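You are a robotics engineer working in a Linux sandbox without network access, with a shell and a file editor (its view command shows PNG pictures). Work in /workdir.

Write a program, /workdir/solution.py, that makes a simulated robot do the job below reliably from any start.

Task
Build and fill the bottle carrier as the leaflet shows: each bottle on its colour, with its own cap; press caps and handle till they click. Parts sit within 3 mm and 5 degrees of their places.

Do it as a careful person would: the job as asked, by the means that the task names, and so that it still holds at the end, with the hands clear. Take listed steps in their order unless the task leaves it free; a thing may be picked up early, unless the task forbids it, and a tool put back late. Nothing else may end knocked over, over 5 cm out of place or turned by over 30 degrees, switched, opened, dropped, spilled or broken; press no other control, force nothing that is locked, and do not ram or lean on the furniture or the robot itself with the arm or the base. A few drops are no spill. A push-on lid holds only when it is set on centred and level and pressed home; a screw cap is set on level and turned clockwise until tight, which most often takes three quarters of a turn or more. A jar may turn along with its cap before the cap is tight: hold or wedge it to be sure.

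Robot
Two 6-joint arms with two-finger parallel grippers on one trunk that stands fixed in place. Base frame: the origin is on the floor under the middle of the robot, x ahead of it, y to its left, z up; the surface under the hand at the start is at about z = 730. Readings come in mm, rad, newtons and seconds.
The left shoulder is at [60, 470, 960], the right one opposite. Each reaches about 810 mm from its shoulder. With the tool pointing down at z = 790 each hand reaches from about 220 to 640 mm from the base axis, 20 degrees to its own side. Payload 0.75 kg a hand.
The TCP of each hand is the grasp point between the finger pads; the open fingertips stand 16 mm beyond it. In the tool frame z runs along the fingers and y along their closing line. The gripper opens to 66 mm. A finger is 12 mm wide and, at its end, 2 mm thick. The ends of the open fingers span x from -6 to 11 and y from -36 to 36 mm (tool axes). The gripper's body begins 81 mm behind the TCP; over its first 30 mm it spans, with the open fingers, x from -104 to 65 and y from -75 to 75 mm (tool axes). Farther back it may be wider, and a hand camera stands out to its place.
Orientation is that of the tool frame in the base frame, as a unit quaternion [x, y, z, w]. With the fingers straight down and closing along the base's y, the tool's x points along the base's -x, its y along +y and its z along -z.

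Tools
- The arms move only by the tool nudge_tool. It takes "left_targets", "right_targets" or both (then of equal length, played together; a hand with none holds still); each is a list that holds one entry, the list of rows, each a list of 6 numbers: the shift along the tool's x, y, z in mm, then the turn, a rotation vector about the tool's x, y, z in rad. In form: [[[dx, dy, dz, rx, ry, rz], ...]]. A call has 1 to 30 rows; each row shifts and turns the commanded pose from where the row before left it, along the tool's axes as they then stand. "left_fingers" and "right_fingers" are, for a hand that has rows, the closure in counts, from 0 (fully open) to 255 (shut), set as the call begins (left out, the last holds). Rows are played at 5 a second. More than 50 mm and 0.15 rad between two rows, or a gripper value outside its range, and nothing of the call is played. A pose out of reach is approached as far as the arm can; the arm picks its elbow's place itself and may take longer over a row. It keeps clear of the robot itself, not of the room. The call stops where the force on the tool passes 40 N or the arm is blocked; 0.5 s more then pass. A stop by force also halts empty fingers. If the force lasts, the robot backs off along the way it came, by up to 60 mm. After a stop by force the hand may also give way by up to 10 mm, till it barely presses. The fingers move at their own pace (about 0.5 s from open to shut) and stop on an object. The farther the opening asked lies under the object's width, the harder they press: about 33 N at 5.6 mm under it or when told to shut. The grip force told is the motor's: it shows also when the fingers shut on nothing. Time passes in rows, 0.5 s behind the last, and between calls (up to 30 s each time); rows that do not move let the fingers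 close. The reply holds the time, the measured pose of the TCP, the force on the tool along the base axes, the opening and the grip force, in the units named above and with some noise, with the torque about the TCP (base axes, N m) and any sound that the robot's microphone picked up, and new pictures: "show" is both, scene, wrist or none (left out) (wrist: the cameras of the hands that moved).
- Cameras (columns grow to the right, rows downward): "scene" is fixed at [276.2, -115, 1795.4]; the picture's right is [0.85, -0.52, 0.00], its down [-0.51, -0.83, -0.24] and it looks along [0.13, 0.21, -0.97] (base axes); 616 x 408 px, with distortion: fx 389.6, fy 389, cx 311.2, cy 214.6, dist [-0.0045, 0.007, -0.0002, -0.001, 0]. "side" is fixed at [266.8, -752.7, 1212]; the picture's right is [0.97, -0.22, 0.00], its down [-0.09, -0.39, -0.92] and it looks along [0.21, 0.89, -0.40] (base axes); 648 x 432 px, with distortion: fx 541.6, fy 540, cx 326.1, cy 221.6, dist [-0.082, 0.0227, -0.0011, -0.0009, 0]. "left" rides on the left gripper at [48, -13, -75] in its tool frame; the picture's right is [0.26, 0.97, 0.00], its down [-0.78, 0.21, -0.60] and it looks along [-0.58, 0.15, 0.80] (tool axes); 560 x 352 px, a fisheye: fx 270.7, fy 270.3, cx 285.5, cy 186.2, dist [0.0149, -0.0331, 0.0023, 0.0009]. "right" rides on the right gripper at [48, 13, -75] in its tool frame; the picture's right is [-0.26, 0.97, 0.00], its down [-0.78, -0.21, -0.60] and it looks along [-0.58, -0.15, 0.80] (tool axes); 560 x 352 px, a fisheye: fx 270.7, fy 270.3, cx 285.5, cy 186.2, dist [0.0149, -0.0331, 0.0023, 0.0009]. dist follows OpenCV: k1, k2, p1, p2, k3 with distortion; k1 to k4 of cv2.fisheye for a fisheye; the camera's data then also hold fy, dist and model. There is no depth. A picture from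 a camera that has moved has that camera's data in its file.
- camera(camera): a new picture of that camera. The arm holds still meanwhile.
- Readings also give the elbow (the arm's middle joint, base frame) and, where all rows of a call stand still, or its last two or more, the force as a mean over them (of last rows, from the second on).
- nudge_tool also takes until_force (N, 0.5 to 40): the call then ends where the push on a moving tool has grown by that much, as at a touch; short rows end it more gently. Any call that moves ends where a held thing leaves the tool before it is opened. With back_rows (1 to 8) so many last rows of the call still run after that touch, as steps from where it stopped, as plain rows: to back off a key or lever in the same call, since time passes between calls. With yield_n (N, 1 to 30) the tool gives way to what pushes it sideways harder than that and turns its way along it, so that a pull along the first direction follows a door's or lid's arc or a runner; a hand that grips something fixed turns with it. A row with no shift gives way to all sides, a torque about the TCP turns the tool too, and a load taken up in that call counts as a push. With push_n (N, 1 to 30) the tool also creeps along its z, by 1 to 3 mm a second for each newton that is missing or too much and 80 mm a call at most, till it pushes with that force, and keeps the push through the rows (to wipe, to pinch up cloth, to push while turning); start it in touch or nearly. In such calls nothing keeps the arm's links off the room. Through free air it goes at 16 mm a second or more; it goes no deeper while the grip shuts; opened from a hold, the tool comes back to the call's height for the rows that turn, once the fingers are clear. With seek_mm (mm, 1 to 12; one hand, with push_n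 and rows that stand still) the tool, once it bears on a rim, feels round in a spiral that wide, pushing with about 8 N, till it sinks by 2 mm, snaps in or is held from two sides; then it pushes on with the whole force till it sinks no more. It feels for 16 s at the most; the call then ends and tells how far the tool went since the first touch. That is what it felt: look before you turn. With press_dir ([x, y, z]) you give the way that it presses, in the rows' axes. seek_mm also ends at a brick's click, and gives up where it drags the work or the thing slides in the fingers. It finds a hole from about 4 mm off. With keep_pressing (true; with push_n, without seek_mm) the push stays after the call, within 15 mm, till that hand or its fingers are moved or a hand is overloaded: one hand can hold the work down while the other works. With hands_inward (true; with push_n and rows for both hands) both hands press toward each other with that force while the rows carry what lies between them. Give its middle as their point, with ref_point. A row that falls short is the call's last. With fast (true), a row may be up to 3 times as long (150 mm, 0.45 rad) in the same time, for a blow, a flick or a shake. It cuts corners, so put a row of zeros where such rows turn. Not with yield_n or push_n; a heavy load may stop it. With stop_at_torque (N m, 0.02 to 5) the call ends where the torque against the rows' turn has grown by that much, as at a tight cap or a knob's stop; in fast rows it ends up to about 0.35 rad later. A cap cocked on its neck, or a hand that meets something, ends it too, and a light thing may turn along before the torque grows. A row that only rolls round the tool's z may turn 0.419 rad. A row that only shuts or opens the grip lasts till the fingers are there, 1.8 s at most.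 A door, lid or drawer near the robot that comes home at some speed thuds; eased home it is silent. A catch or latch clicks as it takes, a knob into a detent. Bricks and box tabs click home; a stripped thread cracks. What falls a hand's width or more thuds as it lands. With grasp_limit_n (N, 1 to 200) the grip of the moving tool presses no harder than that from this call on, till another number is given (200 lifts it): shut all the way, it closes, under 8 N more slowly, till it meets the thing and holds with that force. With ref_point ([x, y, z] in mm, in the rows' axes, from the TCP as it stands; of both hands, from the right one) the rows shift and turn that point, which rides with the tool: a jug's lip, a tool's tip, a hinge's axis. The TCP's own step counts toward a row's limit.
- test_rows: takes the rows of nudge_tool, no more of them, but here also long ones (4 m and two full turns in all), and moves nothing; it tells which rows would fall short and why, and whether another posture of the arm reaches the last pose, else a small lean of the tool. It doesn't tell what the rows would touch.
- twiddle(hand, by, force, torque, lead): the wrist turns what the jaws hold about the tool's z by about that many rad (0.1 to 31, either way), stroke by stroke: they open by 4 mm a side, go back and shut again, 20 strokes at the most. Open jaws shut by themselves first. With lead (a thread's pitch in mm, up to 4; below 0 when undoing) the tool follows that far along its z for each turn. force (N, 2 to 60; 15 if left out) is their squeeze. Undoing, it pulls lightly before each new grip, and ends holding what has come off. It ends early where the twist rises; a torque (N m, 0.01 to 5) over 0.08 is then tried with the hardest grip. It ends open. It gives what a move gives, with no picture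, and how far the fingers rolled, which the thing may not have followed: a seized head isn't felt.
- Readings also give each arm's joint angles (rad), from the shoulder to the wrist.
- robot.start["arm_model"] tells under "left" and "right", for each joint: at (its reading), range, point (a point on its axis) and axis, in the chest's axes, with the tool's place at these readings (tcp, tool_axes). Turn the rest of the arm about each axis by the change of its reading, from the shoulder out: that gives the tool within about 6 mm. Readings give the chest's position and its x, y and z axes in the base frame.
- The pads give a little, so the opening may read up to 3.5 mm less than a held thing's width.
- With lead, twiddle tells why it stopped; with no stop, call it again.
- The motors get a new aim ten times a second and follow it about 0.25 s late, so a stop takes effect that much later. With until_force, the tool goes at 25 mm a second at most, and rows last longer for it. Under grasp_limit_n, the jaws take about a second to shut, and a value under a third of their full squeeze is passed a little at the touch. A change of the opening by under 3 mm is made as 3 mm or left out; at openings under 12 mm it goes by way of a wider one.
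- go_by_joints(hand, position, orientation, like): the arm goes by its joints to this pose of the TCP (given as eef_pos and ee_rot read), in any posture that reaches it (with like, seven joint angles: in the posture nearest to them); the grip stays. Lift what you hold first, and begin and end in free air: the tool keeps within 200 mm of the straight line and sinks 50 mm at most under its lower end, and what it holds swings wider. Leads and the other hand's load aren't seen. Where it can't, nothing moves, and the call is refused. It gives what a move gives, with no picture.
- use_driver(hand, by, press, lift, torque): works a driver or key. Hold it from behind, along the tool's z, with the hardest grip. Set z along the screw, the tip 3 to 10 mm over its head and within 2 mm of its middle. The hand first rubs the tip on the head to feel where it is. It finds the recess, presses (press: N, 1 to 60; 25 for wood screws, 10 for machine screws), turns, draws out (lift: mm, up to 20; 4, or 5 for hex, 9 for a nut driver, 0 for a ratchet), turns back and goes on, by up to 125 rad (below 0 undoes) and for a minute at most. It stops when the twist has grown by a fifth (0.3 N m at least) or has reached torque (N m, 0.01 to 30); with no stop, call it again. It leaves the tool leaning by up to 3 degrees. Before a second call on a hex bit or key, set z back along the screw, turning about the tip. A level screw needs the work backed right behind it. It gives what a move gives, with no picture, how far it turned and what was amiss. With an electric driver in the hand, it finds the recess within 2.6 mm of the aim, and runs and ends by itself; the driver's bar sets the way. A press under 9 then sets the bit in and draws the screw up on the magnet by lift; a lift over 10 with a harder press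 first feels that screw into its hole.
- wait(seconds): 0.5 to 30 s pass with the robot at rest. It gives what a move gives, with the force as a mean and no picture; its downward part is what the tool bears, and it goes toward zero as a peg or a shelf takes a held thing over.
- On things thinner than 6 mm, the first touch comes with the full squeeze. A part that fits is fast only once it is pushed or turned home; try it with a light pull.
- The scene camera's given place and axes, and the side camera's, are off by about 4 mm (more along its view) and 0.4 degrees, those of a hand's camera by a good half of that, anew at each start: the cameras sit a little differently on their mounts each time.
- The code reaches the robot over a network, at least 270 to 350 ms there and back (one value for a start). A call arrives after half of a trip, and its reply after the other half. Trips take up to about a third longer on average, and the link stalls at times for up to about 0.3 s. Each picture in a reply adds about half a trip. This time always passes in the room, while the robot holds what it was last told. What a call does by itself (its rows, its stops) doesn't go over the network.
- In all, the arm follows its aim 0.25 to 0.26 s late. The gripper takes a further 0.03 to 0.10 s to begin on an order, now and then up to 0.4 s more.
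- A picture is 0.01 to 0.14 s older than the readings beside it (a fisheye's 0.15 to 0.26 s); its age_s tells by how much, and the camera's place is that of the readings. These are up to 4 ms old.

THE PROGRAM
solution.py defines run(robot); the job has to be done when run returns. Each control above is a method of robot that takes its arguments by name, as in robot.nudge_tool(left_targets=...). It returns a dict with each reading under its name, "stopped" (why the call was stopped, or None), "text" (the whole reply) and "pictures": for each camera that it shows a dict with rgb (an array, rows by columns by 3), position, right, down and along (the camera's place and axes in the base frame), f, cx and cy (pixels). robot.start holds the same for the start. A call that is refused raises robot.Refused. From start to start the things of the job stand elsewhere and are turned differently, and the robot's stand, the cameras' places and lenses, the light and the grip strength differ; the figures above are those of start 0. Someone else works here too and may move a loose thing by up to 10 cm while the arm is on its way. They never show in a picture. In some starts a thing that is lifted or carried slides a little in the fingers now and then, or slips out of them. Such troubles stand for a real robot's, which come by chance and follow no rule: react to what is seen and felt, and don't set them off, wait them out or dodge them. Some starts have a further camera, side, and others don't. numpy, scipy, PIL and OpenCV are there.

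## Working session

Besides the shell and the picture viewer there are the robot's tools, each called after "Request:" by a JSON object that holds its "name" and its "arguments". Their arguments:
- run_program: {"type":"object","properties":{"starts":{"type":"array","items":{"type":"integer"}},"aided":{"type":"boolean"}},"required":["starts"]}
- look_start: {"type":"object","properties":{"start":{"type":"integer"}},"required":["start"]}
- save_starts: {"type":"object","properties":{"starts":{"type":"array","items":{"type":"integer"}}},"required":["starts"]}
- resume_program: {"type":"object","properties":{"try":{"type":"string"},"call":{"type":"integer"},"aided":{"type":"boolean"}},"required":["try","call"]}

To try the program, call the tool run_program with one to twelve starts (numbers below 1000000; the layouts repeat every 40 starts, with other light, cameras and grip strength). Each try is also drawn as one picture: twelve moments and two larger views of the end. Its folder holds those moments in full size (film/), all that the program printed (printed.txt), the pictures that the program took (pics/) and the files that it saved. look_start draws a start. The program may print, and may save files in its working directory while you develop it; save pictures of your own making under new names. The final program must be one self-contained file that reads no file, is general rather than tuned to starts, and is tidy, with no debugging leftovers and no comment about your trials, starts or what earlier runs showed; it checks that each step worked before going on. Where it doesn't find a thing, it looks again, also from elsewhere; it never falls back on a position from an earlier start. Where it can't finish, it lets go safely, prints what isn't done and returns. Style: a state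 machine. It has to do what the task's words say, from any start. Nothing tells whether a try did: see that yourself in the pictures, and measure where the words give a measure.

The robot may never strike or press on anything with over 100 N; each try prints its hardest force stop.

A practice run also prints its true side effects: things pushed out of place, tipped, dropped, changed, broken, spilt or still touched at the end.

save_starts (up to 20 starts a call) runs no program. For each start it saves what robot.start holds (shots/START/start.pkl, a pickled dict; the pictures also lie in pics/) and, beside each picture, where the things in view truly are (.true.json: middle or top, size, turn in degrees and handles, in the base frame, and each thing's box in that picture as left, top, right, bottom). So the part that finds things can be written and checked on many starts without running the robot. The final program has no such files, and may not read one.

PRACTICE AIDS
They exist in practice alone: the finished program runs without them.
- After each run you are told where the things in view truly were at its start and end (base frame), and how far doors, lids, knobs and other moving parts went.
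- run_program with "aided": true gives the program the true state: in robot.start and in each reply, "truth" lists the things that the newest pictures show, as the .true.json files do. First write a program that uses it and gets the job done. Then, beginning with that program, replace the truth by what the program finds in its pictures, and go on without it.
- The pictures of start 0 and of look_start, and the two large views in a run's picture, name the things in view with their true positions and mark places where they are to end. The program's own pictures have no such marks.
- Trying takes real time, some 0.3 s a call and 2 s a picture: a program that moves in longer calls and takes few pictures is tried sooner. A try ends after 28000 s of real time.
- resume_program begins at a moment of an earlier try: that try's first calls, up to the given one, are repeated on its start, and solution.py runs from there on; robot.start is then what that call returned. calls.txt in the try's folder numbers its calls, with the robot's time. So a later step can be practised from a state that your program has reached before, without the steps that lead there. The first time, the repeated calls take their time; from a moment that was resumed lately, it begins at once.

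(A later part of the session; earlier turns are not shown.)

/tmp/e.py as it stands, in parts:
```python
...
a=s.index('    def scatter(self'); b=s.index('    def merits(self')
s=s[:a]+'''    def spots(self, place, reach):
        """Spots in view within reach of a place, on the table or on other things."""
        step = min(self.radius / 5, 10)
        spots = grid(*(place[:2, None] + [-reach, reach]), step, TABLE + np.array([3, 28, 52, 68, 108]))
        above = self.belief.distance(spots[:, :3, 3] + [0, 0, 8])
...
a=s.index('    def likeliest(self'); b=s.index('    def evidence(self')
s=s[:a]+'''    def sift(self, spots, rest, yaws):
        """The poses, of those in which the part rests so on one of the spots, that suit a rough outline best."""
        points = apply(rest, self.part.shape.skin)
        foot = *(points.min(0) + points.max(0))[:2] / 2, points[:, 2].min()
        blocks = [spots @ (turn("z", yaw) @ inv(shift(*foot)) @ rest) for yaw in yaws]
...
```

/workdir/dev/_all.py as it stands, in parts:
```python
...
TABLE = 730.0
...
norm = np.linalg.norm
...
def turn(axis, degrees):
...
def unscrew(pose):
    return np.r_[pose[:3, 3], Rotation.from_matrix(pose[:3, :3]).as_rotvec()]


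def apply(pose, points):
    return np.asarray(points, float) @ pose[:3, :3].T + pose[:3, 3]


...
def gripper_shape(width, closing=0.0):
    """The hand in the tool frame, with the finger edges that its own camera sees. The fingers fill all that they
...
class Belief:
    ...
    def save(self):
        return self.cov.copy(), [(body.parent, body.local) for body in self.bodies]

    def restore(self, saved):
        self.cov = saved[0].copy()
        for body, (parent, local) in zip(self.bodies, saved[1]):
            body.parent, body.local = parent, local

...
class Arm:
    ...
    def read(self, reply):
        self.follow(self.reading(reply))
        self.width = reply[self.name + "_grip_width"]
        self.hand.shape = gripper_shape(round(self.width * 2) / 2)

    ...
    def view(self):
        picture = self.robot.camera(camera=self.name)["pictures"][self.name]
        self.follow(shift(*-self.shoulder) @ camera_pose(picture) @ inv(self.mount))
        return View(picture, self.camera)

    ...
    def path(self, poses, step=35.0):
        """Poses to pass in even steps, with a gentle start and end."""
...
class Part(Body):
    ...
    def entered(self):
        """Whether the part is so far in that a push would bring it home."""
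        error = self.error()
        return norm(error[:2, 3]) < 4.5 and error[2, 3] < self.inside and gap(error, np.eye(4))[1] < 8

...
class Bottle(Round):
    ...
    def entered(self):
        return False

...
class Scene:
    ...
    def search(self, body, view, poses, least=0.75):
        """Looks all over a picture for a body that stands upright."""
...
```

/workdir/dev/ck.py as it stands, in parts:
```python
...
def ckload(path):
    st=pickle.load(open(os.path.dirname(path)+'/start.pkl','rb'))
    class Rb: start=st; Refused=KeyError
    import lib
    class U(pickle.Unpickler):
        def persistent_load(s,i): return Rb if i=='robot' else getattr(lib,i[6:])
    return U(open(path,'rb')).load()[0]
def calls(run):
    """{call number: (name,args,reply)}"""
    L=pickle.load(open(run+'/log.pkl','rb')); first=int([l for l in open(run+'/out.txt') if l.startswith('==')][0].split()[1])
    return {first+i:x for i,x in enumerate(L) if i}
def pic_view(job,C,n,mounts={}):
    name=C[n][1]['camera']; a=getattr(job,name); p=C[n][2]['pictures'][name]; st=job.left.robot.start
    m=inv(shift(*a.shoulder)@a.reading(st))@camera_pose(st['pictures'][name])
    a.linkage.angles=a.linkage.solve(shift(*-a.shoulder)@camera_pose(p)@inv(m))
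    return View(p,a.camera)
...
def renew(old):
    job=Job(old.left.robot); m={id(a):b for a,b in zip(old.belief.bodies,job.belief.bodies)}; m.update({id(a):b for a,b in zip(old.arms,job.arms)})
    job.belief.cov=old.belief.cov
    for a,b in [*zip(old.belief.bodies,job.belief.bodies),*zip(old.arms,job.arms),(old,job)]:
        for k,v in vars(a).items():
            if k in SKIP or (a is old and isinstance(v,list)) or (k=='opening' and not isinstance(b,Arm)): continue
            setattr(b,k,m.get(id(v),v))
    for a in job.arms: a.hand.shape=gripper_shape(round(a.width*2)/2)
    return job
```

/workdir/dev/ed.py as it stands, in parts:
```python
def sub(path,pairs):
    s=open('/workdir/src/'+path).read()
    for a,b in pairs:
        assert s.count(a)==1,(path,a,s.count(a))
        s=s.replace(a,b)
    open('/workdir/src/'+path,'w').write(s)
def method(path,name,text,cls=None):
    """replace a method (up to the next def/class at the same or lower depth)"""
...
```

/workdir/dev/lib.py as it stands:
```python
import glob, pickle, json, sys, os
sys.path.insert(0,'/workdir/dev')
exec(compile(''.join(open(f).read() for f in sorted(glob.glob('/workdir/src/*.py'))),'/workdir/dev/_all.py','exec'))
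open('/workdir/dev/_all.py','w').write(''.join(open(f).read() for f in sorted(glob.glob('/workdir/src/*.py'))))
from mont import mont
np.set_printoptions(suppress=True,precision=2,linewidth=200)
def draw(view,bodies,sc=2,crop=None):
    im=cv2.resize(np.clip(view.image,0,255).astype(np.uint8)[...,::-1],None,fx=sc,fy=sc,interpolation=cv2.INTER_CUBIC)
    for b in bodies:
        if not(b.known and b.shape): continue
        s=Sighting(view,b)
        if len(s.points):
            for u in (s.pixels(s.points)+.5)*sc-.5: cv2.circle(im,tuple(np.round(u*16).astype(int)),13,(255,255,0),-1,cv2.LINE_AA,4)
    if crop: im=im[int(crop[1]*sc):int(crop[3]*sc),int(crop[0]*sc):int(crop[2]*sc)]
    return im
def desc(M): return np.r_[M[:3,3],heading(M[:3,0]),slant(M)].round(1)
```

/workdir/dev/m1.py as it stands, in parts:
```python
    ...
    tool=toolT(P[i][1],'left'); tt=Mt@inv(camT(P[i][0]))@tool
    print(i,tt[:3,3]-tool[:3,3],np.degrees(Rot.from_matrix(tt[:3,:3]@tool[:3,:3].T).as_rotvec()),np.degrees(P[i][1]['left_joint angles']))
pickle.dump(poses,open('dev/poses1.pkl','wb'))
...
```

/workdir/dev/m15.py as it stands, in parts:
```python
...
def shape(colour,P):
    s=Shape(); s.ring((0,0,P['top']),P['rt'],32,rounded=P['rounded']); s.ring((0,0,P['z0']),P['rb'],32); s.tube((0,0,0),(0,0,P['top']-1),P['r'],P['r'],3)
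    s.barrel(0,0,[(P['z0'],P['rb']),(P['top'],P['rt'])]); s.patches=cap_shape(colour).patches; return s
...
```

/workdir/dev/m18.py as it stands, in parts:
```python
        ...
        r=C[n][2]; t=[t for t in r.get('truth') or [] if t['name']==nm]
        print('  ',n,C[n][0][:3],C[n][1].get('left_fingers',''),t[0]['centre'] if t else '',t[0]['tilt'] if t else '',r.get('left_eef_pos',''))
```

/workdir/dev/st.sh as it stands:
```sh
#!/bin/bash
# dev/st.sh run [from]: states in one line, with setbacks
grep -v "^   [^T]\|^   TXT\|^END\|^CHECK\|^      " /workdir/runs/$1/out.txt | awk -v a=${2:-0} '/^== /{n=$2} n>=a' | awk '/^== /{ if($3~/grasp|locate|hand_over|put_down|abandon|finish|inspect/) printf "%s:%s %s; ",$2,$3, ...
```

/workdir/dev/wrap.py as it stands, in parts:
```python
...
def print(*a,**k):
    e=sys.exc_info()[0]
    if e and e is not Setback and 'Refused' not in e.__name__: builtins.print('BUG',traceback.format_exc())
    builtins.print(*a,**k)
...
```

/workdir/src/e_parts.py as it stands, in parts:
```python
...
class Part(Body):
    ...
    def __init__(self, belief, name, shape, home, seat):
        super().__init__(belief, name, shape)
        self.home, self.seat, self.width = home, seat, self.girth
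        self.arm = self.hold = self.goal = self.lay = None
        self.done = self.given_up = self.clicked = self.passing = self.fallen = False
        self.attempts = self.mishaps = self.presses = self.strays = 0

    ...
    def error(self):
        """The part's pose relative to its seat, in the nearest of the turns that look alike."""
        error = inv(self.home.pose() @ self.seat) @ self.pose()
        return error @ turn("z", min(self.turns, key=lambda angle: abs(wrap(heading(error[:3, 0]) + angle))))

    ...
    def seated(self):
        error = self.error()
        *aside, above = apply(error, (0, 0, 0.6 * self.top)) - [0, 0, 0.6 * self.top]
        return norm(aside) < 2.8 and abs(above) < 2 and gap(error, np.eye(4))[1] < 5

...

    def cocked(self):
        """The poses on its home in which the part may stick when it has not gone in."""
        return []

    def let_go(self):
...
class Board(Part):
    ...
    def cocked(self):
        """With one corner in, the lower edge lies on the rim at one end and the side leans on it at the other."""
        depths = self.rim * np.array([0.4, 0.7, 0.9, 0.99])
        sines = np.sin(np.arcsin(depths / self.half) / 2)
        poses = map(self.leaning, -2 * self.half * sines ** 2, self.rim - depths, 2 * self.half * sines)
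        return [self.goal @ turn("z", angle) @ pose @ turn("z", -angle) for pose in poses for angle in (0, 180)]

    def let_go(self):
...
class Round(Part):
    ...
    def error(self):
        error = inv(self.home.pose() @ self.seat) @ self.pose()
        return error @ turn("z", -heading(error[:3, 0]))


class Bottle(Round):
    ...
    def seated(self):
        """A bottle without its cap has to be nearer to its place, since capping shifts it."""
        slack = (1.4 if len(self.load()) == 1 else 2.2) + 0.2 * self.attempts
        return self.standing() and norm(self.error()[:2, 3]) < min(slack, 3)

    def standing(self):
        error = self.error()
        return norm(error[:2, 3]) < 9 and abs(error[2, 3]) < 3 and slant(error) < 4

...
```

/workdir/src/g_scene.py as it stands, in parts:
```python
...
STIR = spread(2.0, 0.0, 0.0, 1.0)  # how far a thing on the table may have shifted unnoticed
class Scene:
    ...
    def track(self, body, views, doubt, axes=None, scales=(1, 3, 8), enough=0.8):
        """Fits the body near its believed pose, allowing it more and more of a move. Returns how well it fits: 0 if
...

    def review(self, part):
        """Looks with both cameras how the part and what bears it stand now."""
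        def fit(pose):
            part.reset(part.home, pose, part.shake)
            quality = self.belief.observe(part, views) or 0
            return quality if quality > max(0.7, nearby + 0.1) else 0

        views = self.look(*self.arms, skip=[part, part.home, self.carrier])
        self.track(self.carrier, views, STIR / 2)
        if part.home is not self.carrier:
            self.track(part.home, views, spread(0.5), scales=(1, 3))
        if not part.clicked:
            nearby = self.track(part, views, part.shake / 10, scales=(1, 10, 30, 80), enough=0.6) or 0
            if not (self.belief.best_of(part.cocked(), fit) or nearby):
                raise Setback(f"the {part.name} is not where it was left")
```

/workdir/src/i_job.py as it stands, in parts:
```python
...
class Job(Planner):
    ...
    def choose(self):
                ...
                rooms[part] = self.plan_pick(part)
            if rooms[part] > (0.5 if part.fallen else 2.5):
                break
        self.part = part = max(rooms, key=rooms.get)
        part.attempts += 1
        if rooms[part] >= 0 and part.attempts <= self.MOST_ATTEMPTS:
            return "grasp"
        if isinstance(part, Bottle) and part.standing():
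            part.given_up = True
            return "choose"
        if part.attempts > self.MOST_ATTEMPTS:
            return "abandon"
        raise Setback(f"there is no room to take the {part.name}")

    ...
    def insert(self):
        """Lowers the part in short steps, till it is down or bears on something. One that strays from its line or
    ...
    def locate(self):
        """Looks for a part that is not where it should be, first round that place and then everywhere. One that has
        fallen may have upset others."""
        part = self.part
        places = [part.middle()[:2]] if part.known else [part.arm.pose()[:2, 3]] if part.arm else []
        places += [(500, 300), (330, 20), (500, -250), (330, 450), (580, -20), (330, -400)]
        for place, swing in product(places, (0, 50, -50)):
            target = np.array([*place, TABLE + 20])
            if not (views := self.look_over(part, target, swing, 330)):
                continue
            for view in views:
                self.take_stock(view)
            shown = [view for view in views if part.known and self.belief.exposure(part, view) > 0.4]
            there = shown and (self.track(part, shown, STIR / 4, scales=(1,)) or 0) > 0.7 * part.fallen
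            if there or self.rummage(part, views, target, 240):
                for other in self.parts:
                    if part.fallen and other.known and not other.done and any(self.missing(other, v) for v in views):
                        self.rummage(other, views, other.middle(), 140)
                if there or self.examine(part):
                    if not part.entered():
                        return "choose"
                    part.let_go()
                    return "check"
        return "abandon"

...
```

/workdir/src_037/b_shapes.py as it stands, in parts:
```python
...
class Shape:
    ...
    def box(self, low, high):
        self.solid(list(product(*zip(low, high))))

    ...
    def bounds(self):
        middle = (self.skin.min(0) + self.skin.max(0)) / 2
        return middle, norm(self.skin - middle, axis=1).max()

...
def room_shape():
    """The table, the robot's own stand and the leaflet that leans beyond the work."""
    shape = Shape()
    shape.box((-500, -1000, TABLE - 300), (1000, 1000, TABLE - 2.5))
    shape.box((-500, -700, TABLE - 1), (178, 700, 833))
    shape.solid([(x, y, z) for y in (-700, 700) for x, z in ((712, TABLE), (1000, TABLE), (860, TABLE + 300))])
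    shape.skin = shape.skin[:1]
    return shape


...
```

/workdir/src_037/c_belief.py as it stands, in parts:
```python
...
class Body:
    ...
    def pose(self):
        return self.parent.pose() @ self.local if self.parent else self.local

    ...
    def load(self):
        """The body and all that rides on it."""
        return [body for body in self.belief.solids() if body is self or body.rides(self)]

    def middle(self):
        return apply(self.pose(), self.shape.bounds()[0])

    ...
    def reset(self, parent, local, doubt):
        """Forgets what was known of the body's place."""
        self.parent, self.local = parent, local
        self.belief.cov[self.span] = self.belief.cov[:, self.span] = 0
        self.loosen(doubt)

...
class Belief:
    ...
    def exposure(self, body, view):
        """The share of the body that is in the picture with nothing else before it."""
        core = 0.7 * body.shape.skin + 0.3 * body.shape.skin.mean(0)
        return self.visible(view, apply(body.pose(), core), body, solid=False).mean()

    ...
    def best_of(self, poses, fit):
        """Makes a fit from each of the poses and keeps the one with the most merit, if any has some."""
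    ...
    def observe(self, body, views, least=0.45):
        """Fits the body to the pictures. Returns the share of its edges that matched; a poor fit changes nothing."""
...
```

```bash
cd /workdir/dev; cat > k5.py <<'E'
from ck import *
C=calls('../runs/040_start24')
for n in (398,400,401,402,403,404,405,406,407,408):
    name,k,r=C[n]
    if isinstance(r,dict): print(n,name,np.round(r['left_eef_pos']),np.round(r['left_ee_rot'],2),np.degrees(r['left_joint angles']).round() if 'left_joint angles' in r else '', r['text'][-200:].replace('\n','|') if 0 else '')
    else: print(n,name,k,r)
E
OMP_NUM_THREADS=1 python k5.py; cd ..; grep -l "meet the robot" runs/*/out.txt | wc -l; grep -l "meet the robot" runs/*/out.txt; grep -l "fell short" runs/*/printed.txt runs/*/out.txt
```

```text
3
runs/030_start29/out.txt
runs/040_start2/out.txt
runs/040_start24/out.txt
runs/020_start8/out.txt
runs/030_start29/out.txt
runs/040_start2/out.txt
runs/040_start24/out.txtTraceback (most recent call last):
  File "/workdir/dev/k5.py", line 2, in <module>
    C=calls('../runs/040_start24')
  File "/workdir/dev/ck.py", line 13, in calls
    L=pickle.load(open(run+'/log.pkl','rb')); first=int([l for l in open(run+'/out.txt') if l.startswith('==')][0].split()[1])
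AttributeError: Can't get attribute 'Refused' on <module '__main__' from '/workdir/dev/k5.py'>
```

```bash
cd /workdir/dev; sed -i 's/^def calls(run):/class Refused(Exception): pass\n__main__.Refused=Refused\ndef calls(run):/' ck.py; cat > k5.py <<'E'
from ck import *
import re
for run in ('040_start24','040_start2','030_start29'):
    C=calls('../runs/'+run); seen=0
    for n,(name,k,r) in C.items():
        if isinstance(r,dict) and "meet the robot" in r['text'] and seen<2:
            seen+=1; side='left' if 'left hand out' in r['text'] else 'right'
            P=np.eye(4); P[:3,3]=r[side+'_eef_pos']; P[:3,:3]=Rotation.from_quat(r[side+'_ee_rot']).as_matrix()
            print(run,n,side,'tcp',P[:3,3].round(),'z',P[:3,2].round(2),'x',P[:3,0].round(2),'wrist',apply(P,(0,0,-200)).round(),'cam',apply(P,(63,0,-80)).round(),'motor',apply(P,(-118,0,-115)).round(),np.degrees(r[side+'_joint angles']).round(), re.findall(r'row \d+: [^)]*',r['text']), len(k[side+'_targets'][0]))
E
OMP_NUM_THREADS=1 python k5.py; cd ..; dev/st.sh 040_start2 | tr ';' '\n' | grep -B2 -A3 "fell short"
```

```text
040_start24 400 left tcp [131. 537. 930.] z [ 0.1   0.06 -0.99] x [-0.78 -0.61 -0.12] wrist [ 110.  524. 1129.] cam [  73.  493. 1002.] motor [ 211.  602. 1059.] [-47. -58.   0. 156.   2.  76.  -9.] ["row 28: the arm would meet the robot's body; short by 5.0 mm and 0.017 rad"] 30
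040_start24 402 left tcp [125. 506. 942.] z [ 0.05  0.07 -1.  ] x [-0.75 -0.65 -0.08] wrist [ 115.  491. 1142.] cam [  74.  459. 1017.] motor [ 208.  575. 1067.] [-21. -63.   0. 155.  -3.  85.  20.] ["row 11: the arm would meet the robot's body; short by 4.0 mm and 0.017 rad"] 27
040_start2 512 left tcp [244. 313. 751.] z [ 0.    0.04 -1.  ] x [-0.99  0.1   0.  ] wrist [244. 304. 951.] cam [181. 316. 832.] motor [361. 296. 866.] [ 42.  16.   0. 143.  -5.  23.  40.] ["row 1: the arm would meet the robot's body; short by 3.0 mm and 0.017 rad"] 1
 <FAULT red cap rim> 477:grasp red
 503:grasp ora
 <grasp: the left arm fell short> 515:locate ora
 522:grasp ora
 <FAULT orange cap rim> 583:grasp yel
 <FAULT yellow cap rim> 652:grasp bluTraceback (most recent call last):
  File "/workdir/dev/k5.py", line 4, in <module>
    C=calls('../runs/'+run); seen=0
  File "/workdir/dev/ck.py", line 15, in calls
    L=pickle.load(open(run+'/log.pkl','rb')); first=int([l for l in open(run+'/out.txt') if l.startswith('==')][0].split()[1])
                  ~~~~^^^^^^^^^^^^^^^^^^^^^
FileNotFoundError: [Errno 2] No such file or directory: '../runs/030_start29/log.pkl'
```

```bash
cd /workdir; cp -r src src_040; cat dev/ed.py; cat > /tmp/e1.py <<'E'
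import sys; sys.path.insert(0,'/workdir/dev')
from ed import *
import os; os.chdir('/workdir')
sub('src/c_belief.py',[('''        """The share of the body that is in the picture with nothing else before it."""
        core =''','''        """The share of the body that is in the picture with nothing else before it, and large enough to make out."""
        if view.lens["f"] * body.shape.bounds()[1] < 10 * norm(body.middle() - view.camera.pose()[:3, 3]):
            return 0.0
        core =''')])
sub('src/b_shapes.py',[('''    """The table, the robot's own stand and the leaflet that leans beyond the work."""''','''    """The table, the robot's own stand and shoulders, and the leaflet that leans beyond the work."""'''),
('''    shape.box((-500, -700, TABLE - 1), (178, 700, 833))
''','''    shape.box((-500, -700, TABLE - 1), (178, 700, 833))
    for y in (-470, 470):
        shape.box((-10, y - 70, 833), (130, y + 70, 1020))
''')])
sub('src/e_parts.py',[('''        self.home, self.seat, self.width = home, seat, self.girth
        self.arm = self.hold = self.goal = self.lay = None
''','''        self.home, self.seat, self.goal, self.width = home, seat, seat, self.girth
        self.arm = self.hold = self.lay = None
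'''),('''    def cocked(self):
        """The poses on its home in which the part may stick when it has not gone in."""
        return []
''','''    def landings(self):
        """The poses on its home in which the part may end when it is let go over its seat."""
        return [self.goal]
'''),('''    def cocked(self):
        """With one corner in, the lower edge lies on the rim at one end and the side leans on it at the other."""
''','''    def landings(self):
        """A board may also stick with one corner in: its lower edge lies on one rim and its side leans on the other."""
'''),('''        return [self.goal @ turn("z", angle) @ pose @ turn("z", -angle) for pose in poses for angle in (0, 180)]
''','''        cocked = [turn("z", angle) @ pose @ turn("z", -angle) for pose in poses for angle in (0, 180)]
        return [self.goal, *self.goal @ cocked]
'''),('''        slack = (1.4 if len(self.load()) == 1 else 2.2) + 0.2 * self.attempts
        return self.standing() and norm(self.error()[:2, 3]) < min(slack, 3)
''','''        slack = (1.4 if len(self.load()) == 1 else 2.2) + 0.2 * self.attempts
        return self.standing() and norm(self.error()[:2, 3]) < (3 if self.given_up else min(slack, 3))
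''')])
sub('src/g_scene.py',[('''    def review(self, part):
        """Looks with both cameras how the part and what bears it stand now."""
        def fit(pose):
            part.reset(part.home, pose, part.shake)
            quality = self.belief.observe(part, views) or 0
            return quality if quality > max(0.7, nearby + 0.1) else 0

''','''    def landed(self, part, views, least):
        """Whether the part shows at least so well in one of the poses in which it may have landed on its home."""
        def fit(pose):
            part.reset(part.home, pose, part.shake)
            quality = self.belief.observe(part, views) or 0
            shown = any(self.belief.exposure(part, view) > 0.2 for view in views)
            return quality if quality > least and shown else 0

        return self.belief.best_of(part.landings(), fit)

    def review(self, part):
        """Looks with both cameras how the part and what bears it stand now."""
'''),('''            if not (self.belief.best_of(part.cocked(), fit) or nearby):''','''            if not (self.landed(part, views, max(0.7, nearby + 0.1)) or nearby):''')])
sub('src/i_job.py',[('''            part.given_up = True
            return "choose"''','''            part.given_up = True
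            part.done = part.seated()
            return "choose"'''),
('''            there = shown and (self.track(part, shown, STIR / 4, scales=(1,)) or 0) > 0.7 * part.fallen
''','''            least = 0.7 if part.fallen or part.attempts > 1 else 0
            there = (shown and (self.track(part, shown, STIR / 4, scales=(1,)) or 0) > least
                     or part.fallen and self.landed(part, views, 0.75))
''')])
E
python /tmp/e1.py; awk 'length>120' src/*.py; cat dev/k1.py | head -40; head -20 dev/lib.py; ls runs/040_start24/ck runs/040_start20/ck
```

```text
def sub(path,pairs):
    s=open('/workdir/src/'+path).read()
    for a,b in pairs:
        assert s.count(a)==1,(path,a,s.count(a))
        s=s.replace(a,b)
    open('/workdir/src/'+path,'w').write(s)
def method(path,name,text,cls=None):
    """replace a method (up to the next def/class at the same or lower depth)"""
    import re
    s=open('/workdir/src/'+path).read(); o=s.index('class '+cls) if cls else 0
    a=s.index('    def '+name+'(',o); m=re.compile(r'\n(    def |    @|    # -|\nclass |\ndef )').search(s,a+5)
    b=m.start()+1 if m else len(s)
    tail='' if not m or not text else '\n' if not m[1].startswith('\n') else '\n'
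    s=s[:a]+(text.strip('\n')+'\n' if text else '')+tail+s[b:]
    open('/workdir/src/'+path,'w').write(s)
from ck import *
run='../runs/038_start62'; job=renew(ckload(run+'/ck/0218_locate.pkl')); C=calls(run); p=job.part
def cocked(p):
    out=[]
    for depth in p.rim*np.array([.4,.7,.9,1]):
        a=np.arcsin(min(1,depth/p.half))/2
        pose=p.leaning(-2*p.half*np.sin(a)**2,p.rim-depth,2*p.half*np.sin(a))
        out+=[p.seat@turn('z',f)@pose for f in(0,180)]
    return out
ims=[]
for a,b in((217,218),(224,225),(230,231),(244,245),(250,251)):
    V=[pic_view(job,C,a),pic_view(job,C,b)]
    for v in V: job.belief.observe(job.carrier,[v],.7)
    def fit(pose):
        p.reset(p.home,pose,p.shake); q=job.track(p,V,p.shake/10,scales=(1,))or 0
        print('  ',round(q,2),(unscrew(p.error())*[1,1,1,57,57,57]).round(1)); return q
    print(a); job.belief.best_of(cocked(p),fit)
    for v in V:
        c=v.pixels(p.middle()[None])[0].clip([70,50],[490,300]); ims.append(draw(v,[p],3,(c[0]-70,c[1]-50,c[0]+70,c[1]+50))[:298,:418])
cv2.imwrite('/tmp/m.png',np.vstack([np.hstack(ims[0::2][:4]),np.hstack(ims[1::2][:4])]))
import glob, pickle, json, sys, os
sys.path.insert(0,'/workdir/dev')
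exec(compile(''.join(open(f).read() for f in sorted(glob.glob('/workdir/src/*.py'))),'/workdir/dev/_all.py','exec'))
open('/workdir/dev/_all.py','w').write(''.join(open(f).read() for f in sorted(glob.glob('/workdir/src/*.py'))))
from mont import mont
np.set_printoptions(suppress=True,precision=2,linewidth=200)
def draw(view,bodies,sc=2,crop=None):
    im=cv2.resize(np.clip(view.image,0,255).astype(np.uint8)[...,::-1],None,fx=sc,fy=sc,interpolation=cv2.INTER_CUBIC)
    for b in bodies:
        if not(b.known and b.shape): continue
        s=Sighting(view,b)
        if len(s.points):
            for u in (s.pixels(s.points)+.5)*sc-.5: cv2.circle(im,tuple(np.round(u*16).astype(int)),13,(255,255,0),-1,cv2.LINE_AA,4)
    if crop: im=im[int(crop[1]*sc):int(crop[3]*sc),int(crop[0]*sc):int(crop[2]*sc)]
    return im
def desc(M): return np.r_[M[:3,3],heading(M[:3,0]),slant(M)].round(1)
runs/040_start20/ck:
0063_grasp.pkl
0096_grasp.pkl
0130_grasp.pkl
0181_grasp.pkl
0206_locate.pkl
0213_grasp.pkl
0246_grasp.pkl
0277_grasp.pkl
0304_grasp.pkl
0330_grasp.pkl
0360_grasp.pkl
0386_grasp.pkl
0414_grasp.pkl
0440_locate.pkl
0460_grasp.pkl
0499_grasp.pkl
0504_locate.pkl
0510_grasp.pkl
0526_locate.pkl
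0529_grasp.pkl
0533_locate.pkl
0536_grasp.pkl
0540_locate.pkl
0543_grasp.pkl
0547_locate.pkl
0550_grasp.pkl
0554_locate.pkl
0557_grasp.pkl
0561_locate.pkl
0564_abandon.pkl
start.pkl

runs/040_start24/ck:
0060_grasp.pkl
0087_grasp.pkl
0119_grasp.pkl
0152_grasp.pkl
0189_locate.pkl
0256_locate.pkl
0372_grasp.pkl
0388_locate.pkl
0401_locate.pkl
0403_locate.pkl
0405_locate.pkl
0407_locate.pkl
0409_locate.pkl
0411_locate.pkl
0413_locate.pkl
0415_locate.pkl
0417_locate.pkl
0419_locate.pkl
0421_locate.pkl
0423_locate.pkl
0425_locate.pkl
0427_locate.pkl
0429_locate.pkl
0431_locate.pkl
0433_locate.pkl
0435_locate.pkl
0437_locate.pkl
0439_locate.pkl
0441_abandon.pkl
start.pklTraceback (most recent call last):
  File "/tmp/e1.py", line 4, in <module>
    sub('src/c_belief.py',[('''        """The share of the body that is in the picture with nothing else before it."""
    ~~~^^^^^^^^^^^^^^^^^^^^^^^^^^^^^^^^^^^^^^^^^^^^^^^^^^^^^^^^^^^^^^^^^^^^^^^^^^^^^^^^^^^^^^^^^^^^^^^^^^^^^^^^^^^^^^^
            core =''','''        """The share of the body that is in the picture with nothing else before it, and large enough to make out."""
            ^^^^^^^^^^^^^^^^^^^^^^^^^^^^^^^^^^^^^^^^^^^^^^^^^^^^^^^^^^^^^^^^^^^^^^^^^^^^^^^^^^^^^^^^^^^^^^^^^^^^^^^^^^^^^^^^^^^^^^^^^^^^^^^^^^
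            if view.lens["f"] * body.shape.bounds()[1] < 10 * norm(body.middle() - view.camera.pose()[:3, 3]):
            ^^^^^^^^^^^^^^^^^^^^^^^^^^^^^^^^^^^^^^^^^^^^^^^^^^^^^^^^^^^^^^^^^^^^^^^^^^^^^^^^^^^^^^^^^^^^^^^^^^
                return 0.0
                ^^^^^^^^^^
            core =''')])
            ^^^^^^^^^^^^
  File "/workdir/dev/ed.py", line 2, in sub
    s=open('/workdir/src/'+path).read()
      ~~~~^^^^^^^^^^^^^^^^^^^^^^
FileNotFoundError: [Errno 2] No such file or directory: '/workdir/src/src/c_belief.py'
```

```bash
cd /workdir; sed -i "s#sub('src/#sub('#" /tmp/e1.py; python /tmp/e1.py; awk 'length>120' src/*.py; cd dev; cat > k6.py <<'E'
from ck import *
run='../runs/040_start24'; job=renew(ckload(run+'/ck/0189_locate.pkl')); C=calls(run); p=job.part
print('cap radius',job.caps[0].shape.bounds(), 'plate', job.boards[3].shape.bounds())
for a,b in((188,189),(195,196),(201,202),(208,209)):
    s=job.belief.save()
    V=[pic_view(job,C,a),pic_view(job,C,b)]
    for v in V: job.belief.observe(job.carrier,[v],.7)
    ok=job.landed(p,V,.75); print(a,ok,(unscrew(p.error())*[1,1,1,57,57,57]).round(1),[round(job.belief.exposure(p,v),2) for v in V], job.belief.observe(p,V))
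    # false positives: parts that are not in their seats
    for o in (job.boards[3],job.handle,*job.bottles[:3]):
        s2=job.belief.save(); print('   ',o.name,job.landed(o,V,.3) and round(job.belief.observe(o,V) or 0,2),end=''); job.belief.restore(s2)
    print()
    job.belief.restore(s)
# dividers that are not in yet
for run,ck in(('../runs/040_start24','0119_grasp'),('../runs/040_start20','0096_grasp'),('../runs/040_start20','0063_grasp')):
    job=renew(ckload(run+f'/ck/{ck}.pkl')); C=calls(run); n=int(ck[:4]); cams=[k for k in C if k<=n and C[k][0]=='camera'][-2:]
    V=[pic_view(job,C,k) for k in cams]
    for o in job.boards:
        if not o.done:
            s2=job.belief.save(); print(ck,cams,o.name,job.landed(o,V,.3) and round(job.belief.observe(o,V) or 0,2)); job.belief.restore(s2)
E
OMP_NUM_THREADS=1 python k6.py
```

```text
cap radius (array([ 0. , -0. ,  7.7]), np.float64(18.936208701849484)) plate (array([ 0.,  0., 29.]), np.float64(38.34057902536163))
188 True [ 0.3  1.3 -0.4  1.4  0.1 -0.2] [np.float64(0.84), np.float64(0.47)] 0.8351648351648352Traceback (most recent call last):
  File "/workdir/dev/k6.py", line 11, in <module>
    s2=job.belief.save(); print('   ',o.name,job.landed(o,V,.3) and round(job.belief.observe(o,V) or 0,2),end=''); job.belief.restore(s2)
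                                             ~~~~~~~~~~^^^^^^^^
  File "/workdir/dev/_all.py", line 1843, in landed
    return self.belief.best_of(part.landings(), fit)
                               ~~~~~~~~~~~~~^^
  File "/workdir/dev/_all.py", line 1309, in landings
    return [self.goal, *self.goal @ cocked]
                        ~~~~~~~~~~^~~~~~~~
TypeError: unsupported operand type(s) for @: 'NoneType' and 'list'
```

```bash
cd /workdir/dev; cat > k7.py <<'E'
from ck import *
import re
# distance from the camera at which each cap was first found in the surveys
for run in sorted(glob.glob('../runs/040_*')+glob.glob('../runs/039_*')):
    if not os.path.exists(run+'/log.pkl'): continue
    cks=sorted(glob.glob(run+'/ck/*_grasp.pkl'))
    if not cks: continue
    job=ckload(cks[0]); C=calls(run); txt=open(run+'/out.txt').read(); out=[]
    for cap in job.caps:
        m=[x for x in re.finditer(rf'obs {cap.name} (\d+)l q=([\d.]+) \[',txt) if float(x[2])>.75]
        if not m or not cap.known: out.append('-'); continue
        n=int(m[0][1]); out.append(f"{int(norm(C[n][2]['pictures']['left']['position']-cap.middle()))}")
    print(run[8:],out,[tuple(c.middle()[:2].round().astype(int).tolist()) for c in job.caps if c.known])
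E
OMP_NUM_THREADS=1 python k7.py
```

```text
039_start1 ['395', '392', '422', '410', '399', '407'] [(499, 299), (378, 278), (518, 464), (467, 464), (515, 357), (409, 206)]
039_start102 ['434', '408', '418', '404', '420', '407'] [(519, 199), (473, 238), (528, 339), (483, 378), (523, 269), (372, 199)]
039_start12 ['432', '431', '410', '407', '395', '399'] [(509, 192), (380, 138), (507, 333), (422, 429), (450, 361), (445, 250)]
039_start15 ['435', '416', '417', '403', '420', '421'] [(518, 195), (363, 180), (523, 335), (476, 372), (521, 265), (320, 269)]
039_start16 ['437', '397', '414', '400', '420', '399'] [(518, 196), (451, 289), (511, 337), (462, 370), (515, 267), (324, 247)]
039_start19 ['417', '415', '426', '411', '415', '390'] [(514, 288), (468, 236), (514, 429), (463, 431), (514, 358), (375, 299)]
039_start2 ['389', '418', '394', '398', '385', '391'] [(466, 282), (242, 310), (468, 422), (421, 459), (467, 352), (347, 278)]
039_start23 ['402', '406', '396', '423', '393', '388'] [(463, 240), (306, 314), (428, 404), (382, 478), (463, 310), (415, 346)]
039_start25 ['427', '412', '402', '393', '409', '393'] [(467, 187), (409, 195), (467, 329), (420, 364), (467, 257), (419, 293)]
039_start28 ['445', '441', '431', '416', '432', '413'] [(502, 183), (377, 142), (504, 423), (501, 329), (518, 250), (463, 253)]
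039_start31 ['420', '426', '401', '387', '404', '397'] [(489, 206), (303, 153), (484, 346), (426, 356), (487, 276), (427, 233)]
039_start62 ['432', '407', '415', '402', '418', '408'] [(515, 197), (470, 236), (525, 337), (479, 376), (520, 267), (369, 197)]
040_start10 ['395', '384', '392', '384', '387', '413'] [(471, 254), (423, 290), (471, 394), (414, 379), (471, 324), (349, 199)]
040_start12 ['431', '430', '410', '406', '394', '398'] [(509, 193), (380, 140), (507, 334), (422, 430), (450, 362), (446, 252)]
040_start14 ['439', '414', '405', '397', '421', '396'] [(513, 187), (372, 191), (428, 415), (454, 354), (513, 257), (372, 261)]
040_start16 ['436', '396', '413', '399', '419', '397'] [(518, 196), (451, 289), (511, 336), (462, 370), (515, 266), (324, 247)]
040_start2 ['389', '419', '395', '399', '385', '392'] [(467, 282), (242, 310), (468, 423), (421, 460), (468, 352), (347, 279)]
040_start20 ['410', '396', '420', '417', '409', '403'] [(536, 299), (338, 288), (529, 440), (479, 474), (532, 370), (376, 435)]
040_start24 ['404', '394', '409', '429', '400', '391'] [(522, 281), (329, 317), (524, 422), (436, 520), (523, 352), (469, 281)]
040_start3 ['401', '387', '412', '410', '400', '399'] [(529, 290), (480, 324), (524, 431), (475, 466), (527, 360), (304, 326)]
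040_start5 ['421', '419', '390', '400', '403', '419'] [(462, 189), (299, 183), (428, 312), (382, 419), (462, 259), (306, 287)]
040_start62 ['432', '407', '415', '402', '418', '407'] [(517, 198), (472, 237), (526, 339), (481, 378), (522, 268), (371, 198)]
```

```bash
cd /workdir/dev; sed -i 's/^    for a in job.arms: a.hand.shape=gripper_shape(round(a.width\*2)\/2)\n    return job//' ck.py; python - <<'E'
s=open('ck.py').read()
s=s.replace("""    for a in job.arms: a.hand.shape=gripper_shape(round(a.width*2)/2)
    return job""","""    for a in job.arms: a.hand.shape=gripper_shape(round(a.width*2)/2)
    for p in job.parts:
        if p.goal is None: p.goal=p.seat
    return job""")
open('ck.py','w').write(s)
E
OMP_NUM_THREADS=1 python k6.py
```

```text
cap radius (array([ 0. , -0. ,  7.7]), np.float64(18.936208701849484)) plate (array([ 0.,  0., 29.]), np.float64(38.34057902536163))
188 True [ 0.3  1.3 -0.4  1.4  0.1 -0.2] [np.float64(0.84), np.float64(0.47)] 0.8351648351648352
    name plate 0.64    handle 0.36    red bottle False    orange bottle False    yellow bottle False
195 True [ 0.8 -0.6 -0.1 -0.4 -0.3 -0. ] [np.float64(0.84), np.float64(0.75)] 0.8602150537634409
    name plate 0.43    handle 0.38    red bottle False    orange bottle False    yellow bottle False
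201 True [-0.1 -0.1 -0.1  0.5  0.2  0. ] [np.float64(0.46), np.float64(0.0)] 1.0
    name plate 0.69    handle 0.46    red bottle False    orange bottle False    yellow bottle False
208 False [-2.7 -1.6 44.1 -0.1  8.   0.7] [np.float64(0.0), np.float64(0.27)] 0.7183098591549296
    name plate 0.62    handle 0.57    red bottle False    orange bottle False    yellow bottle False
0119_grasp [118, 119] short divider 0.45
0119_grasp [118, 119] short divider False
0119_grasp [118, 119] name plate 0.37
0096_grasp [95, 96] short divider 0.31
0096_grasp [95, 96] short divider 0.46
0096_grasp [95, 96] name plate 0.31
0063_grasp [61, 63] long divider False
0063_grasp [61, 63] short divider False
0063_grasp [61, 63] short divider False
0063_grasp [61, 63] name plate False
```

```bash
cd /workdir/dev; cat > k8.py <<'E'
from ck import *
import re
for run in sorted(glob.glob('../runs/040_*')):
    txt=open(run+'/out.txt').read(); C=calls(run); out=[]
    cks={int(os.path.basename(f)[:4]):f for f in glob.glob(run+'/ck/*_grasp.pkl')}
    m=re.search(r'== (\d+) grasp name plate',txt)
    if not m: continue
    n=int(m[1]); job=renew(ckload(cks[n])); p=job.boards[3]
    def q(cams):
        s=job.belief.save(); V=[pic_view(job,C,k) for k in cams]
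        for v in V: job.track(job.carrier,[v],STIR/2)
        r=[]
        for pose in p.landings():
            s2=job.belief.save(); p.reset(p.home,pose,p.shake); x=job.belief.observe(p,V) or 0
            if any(job.belief.exposure(p,v)>.2 for v in V): r.append((round(float(x),2),bool(p.entered())))
            job.belief.restore(s2)
        job.belief.restore(s); return max([x for x,e in r if e],default=0),max([x for x,e in r if not e],default=0)
    cams=[k for k in C if C[k][0]=='camera']
    pairs=[(a,b) for a,b in pairwise(cams) if b==a+1]
    absent=[q(c) for c in [c for c in pairs if c[1]<=n][-5:]]
    m=[int(x) for x in re.findall(r'== (\d+) check name plate',txt)][-1]
    present=[q(c) for c in [c for c in pairs if c[1]<=m][-1:]]
    print(run[8:],'absent',absent,'present',present,flush=True)
E
OMP_NUM_THREADS=1 python k8.py; sed -n '/^def plate_shape/,/^BOTTLE/p' ../src/b_shapes.py
```

```text
040_start10 absent [(0.35, 0.44), (0.46, 0.3), (0.46, 0.37), (0.34, 0.35), (0.38, 0.49)] present [(0.95, 0.77)]
040_start12 absent [(0.51, 0.34), (0.53, 0.43), (0.58, 0.49), (0.52, 0.54), (0.39, 0.47)] present [(0.93, 0.65)]
040_start14 absent [(0.32, 0.54), (0.38, 0.68), (0.51, 0.5), (0.45, 0.53), (0.47, 0.51)] present [(0.94, 0.63)]
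040_start16 absent [(0.41, 0.62), (0.46, 0.6), (0.56, 0.57), (0.41, 0.56), (0.69, 0.56)] present [(0.91, 0.62)]
040_start2 absent [(0.4, 0.37), (0.48, 0.53), (0, 0.45), (0.46, 0.45), (0, 0.61)] present [(0.9, 0.59)]
040_start20 absent [(0.81, 0.65), (0.71, 0.69), (0.77, 0.74), (0.75, 0.72), (0.72, 0.65)] present [(0.95, 0.55)]
040_start3 absent [(0.37, 0.29), (0.49, 0.61), (0, 0.35), (0.67, 0.3), (0.55, 0.32)] present [(0.82, 0.57)]
040_start5 absent [(0.49, 0.46), (0.24, 0.57), (0.4, 0.45), (0.41, 0.45), (0.36, 0.54)] present [(0.96, 0.78)]
040_start62 absent [(0.6, 0.7), (0.53, 0.68), (0.74, 0.66), (0.71, 0.69), (0.68, 0.64)] present [(0.96, 0.62)]
def plate_shape():
    """Both faces show a dot below the name."""
    shape = board_shape(50, 4, 58)
    for face in (-2, 2):
        shape.dot((0, face, 22.2), 8.4)
    shape.patch("orange", circle((0, 22.2, 0), 4, 4)[:, [0, 2, 1]], 0.6)
    shape.patch("orange", circle((0, 22.2, 0), 17, 6)[:, [0, 2, 1]], -0.6)
    return shape


BOTTLE = ((0, 25.0), (78, 25.05), (83, 24.0), (88, 21.4), (96, 16.4))
```

```bash
cd /workdir; cat > /tmp/e2.py <<'E'
import sys; sys.path.insert(0,'/workdir/dev')
from ed import *
method('g_scene.py','landed','''
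    def landed(self, part, views, least):
        """Whether the part shows at least so well in one of the poses in which it may have landed on its home. In
        its seat it has to show very well, since an empty seat has much the same edges."""
        def fit(pose):
            part.reset(part.home, pose, part.shake)
            quality = self.belief.observe(part, views) or 0
            shown = any(self.belief.exposure(part, view) > 0.2 for view in views)
            return quality if shown and quality > max(least, 0.82 if part.entered() else 0.7) else 0

        return self.belief.best_of(part.landings(), fit)
''')
sub('g_scene.py',[('self.landed(part, views, max(0.7, nearby + 0.1))','self.landed(part, views, nearby + 0.1)')])
sub('i_job.py',[('self.landed(part, views, 0.75)','self.landed(part, views, 0.8)')])
E
python /tmp/e2.py; awk 'length>120' src/*.py; tail -32 src/g_scene.py; cd dev; time OMP_NUM_THREADS=1 timeout 500 python fake.py "[7]" 2>&1 | tail -8
```

```text
            views = self.look(arm, skip=[body])
            if not self.track(body, views, doubt) or gap(body.pose() @ hold, grasp)[0] > 15:
                return False
            if distance == 75 and body in self.caps and body.fallen and body.mistaken(*views):
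                return False
        if aloft:
            arm.meet(body.pose() @ hold)
        else:
            arm.settle(body.pose() @ hold, 1.2)
        return True

    def landed(self, part, views, least):
        """Whether the part shows at least so well in one of the poses in which it may have landed on its home. In
        its seat it has to show very well, since an empty seat has much the same edges."""
        def fit(pose):
            part.reset(part.home, pose, part.shake)
            quality = self.belief.observe(part, views) or 0
            shown = any(self.belief.exposure(part, view) > 0.2 for view in views)
            return quality if shown and quality > max(least, 0.82 if part.entered() else 0.7) else 0

        return self.belief.best_of(part.landings(), fit)

    def review(self, part):
        """Looks with both cameras how the part and what bears it stand now."""
        views = self.look(*self.arms, skip=[part, part.home, self.carrier])
        self.track(self.carrier, views, STIR / 2)
        if part.home is not self.carrier:
            self.track(part.home, views, spread(0.5), scales=(1, 3))
        if not part.clicked:
            nearby = self.track(part, views, part.shake / 10, scales=(1, 10, 30, 80), enough=0.6) or 0
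            if not (self.landed(part, views, nearby + 0.1) or nearby):
                raise Setback(f"the {part.name} is not where it was left")
The carrier is built and filled.
7 28s [306.  24. -90.] [306.  24. -90.] loR48/2 shR20/15 shR0/10 naR10/5 grL22/9 puL14/6 orL8/6 yeL14/6 reL0/7 blL0/7 reL0/4 orL0/4 yeL12/4 blL0/4 puL6/4 grL0/2 haR20/30 []
real	0m28.570s
user	0m28.314s
sys	0m0.229s
```

```bash
cd /workdir; for r in 62 2 12 3 5 14 10; do echo -n "$r: "; grep "TXT" runs/040_start$r/out.txt | grep -o "snap\|pop\|thud\|click\|crack" | sort | uniq -c | tr '\n' ' '; grep "^CHECK handle" runs/040_start$r/out.txt | tail -1; done; grep -h "TXT" runs/040_start3/out.txt | cut -c1-150 | tail -12; cat src/*.py > solution.py; python -c "import ast;ast.parse(open('solution.py').read())"; wc -l solution.py; cp -r src src_041
```

```text
62:       7 snap CHECK handle True True [ 0.  0.  0. -0. -0.  0.] 
2:       7 snap CHECK handle True True [-0.  0. -0. -0.  0. -0.] 
12:       7 snap CHECK handle True True [-0.  0. -0. -0. -0. -0.] 
3:       7 snap CHECK handle True True [ 0. -0.  0. -0.  0. -0.] 
5:       7 snap CHECK handle True True [ 0.  0.  0.  0. -0. -0.] 
14:       7 snap CHECK handle True True [-0.  0.  0. -0.  0.  0.] 
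10:       7 snap CHECK handle True True [ 0.  0.  0.  0.  0. -0.] 
   TXT 528 ['heard: snap']
   TXT 573 ['heard: snap']
   TXT 615 ['heard: snap']
   TXT 653 ['heard: snap']
   TXT 717 ['heard: snap']
   TXT 761 ['heard: snap']
   TXT 845 ['heard: snap']
2477 solution.py
```

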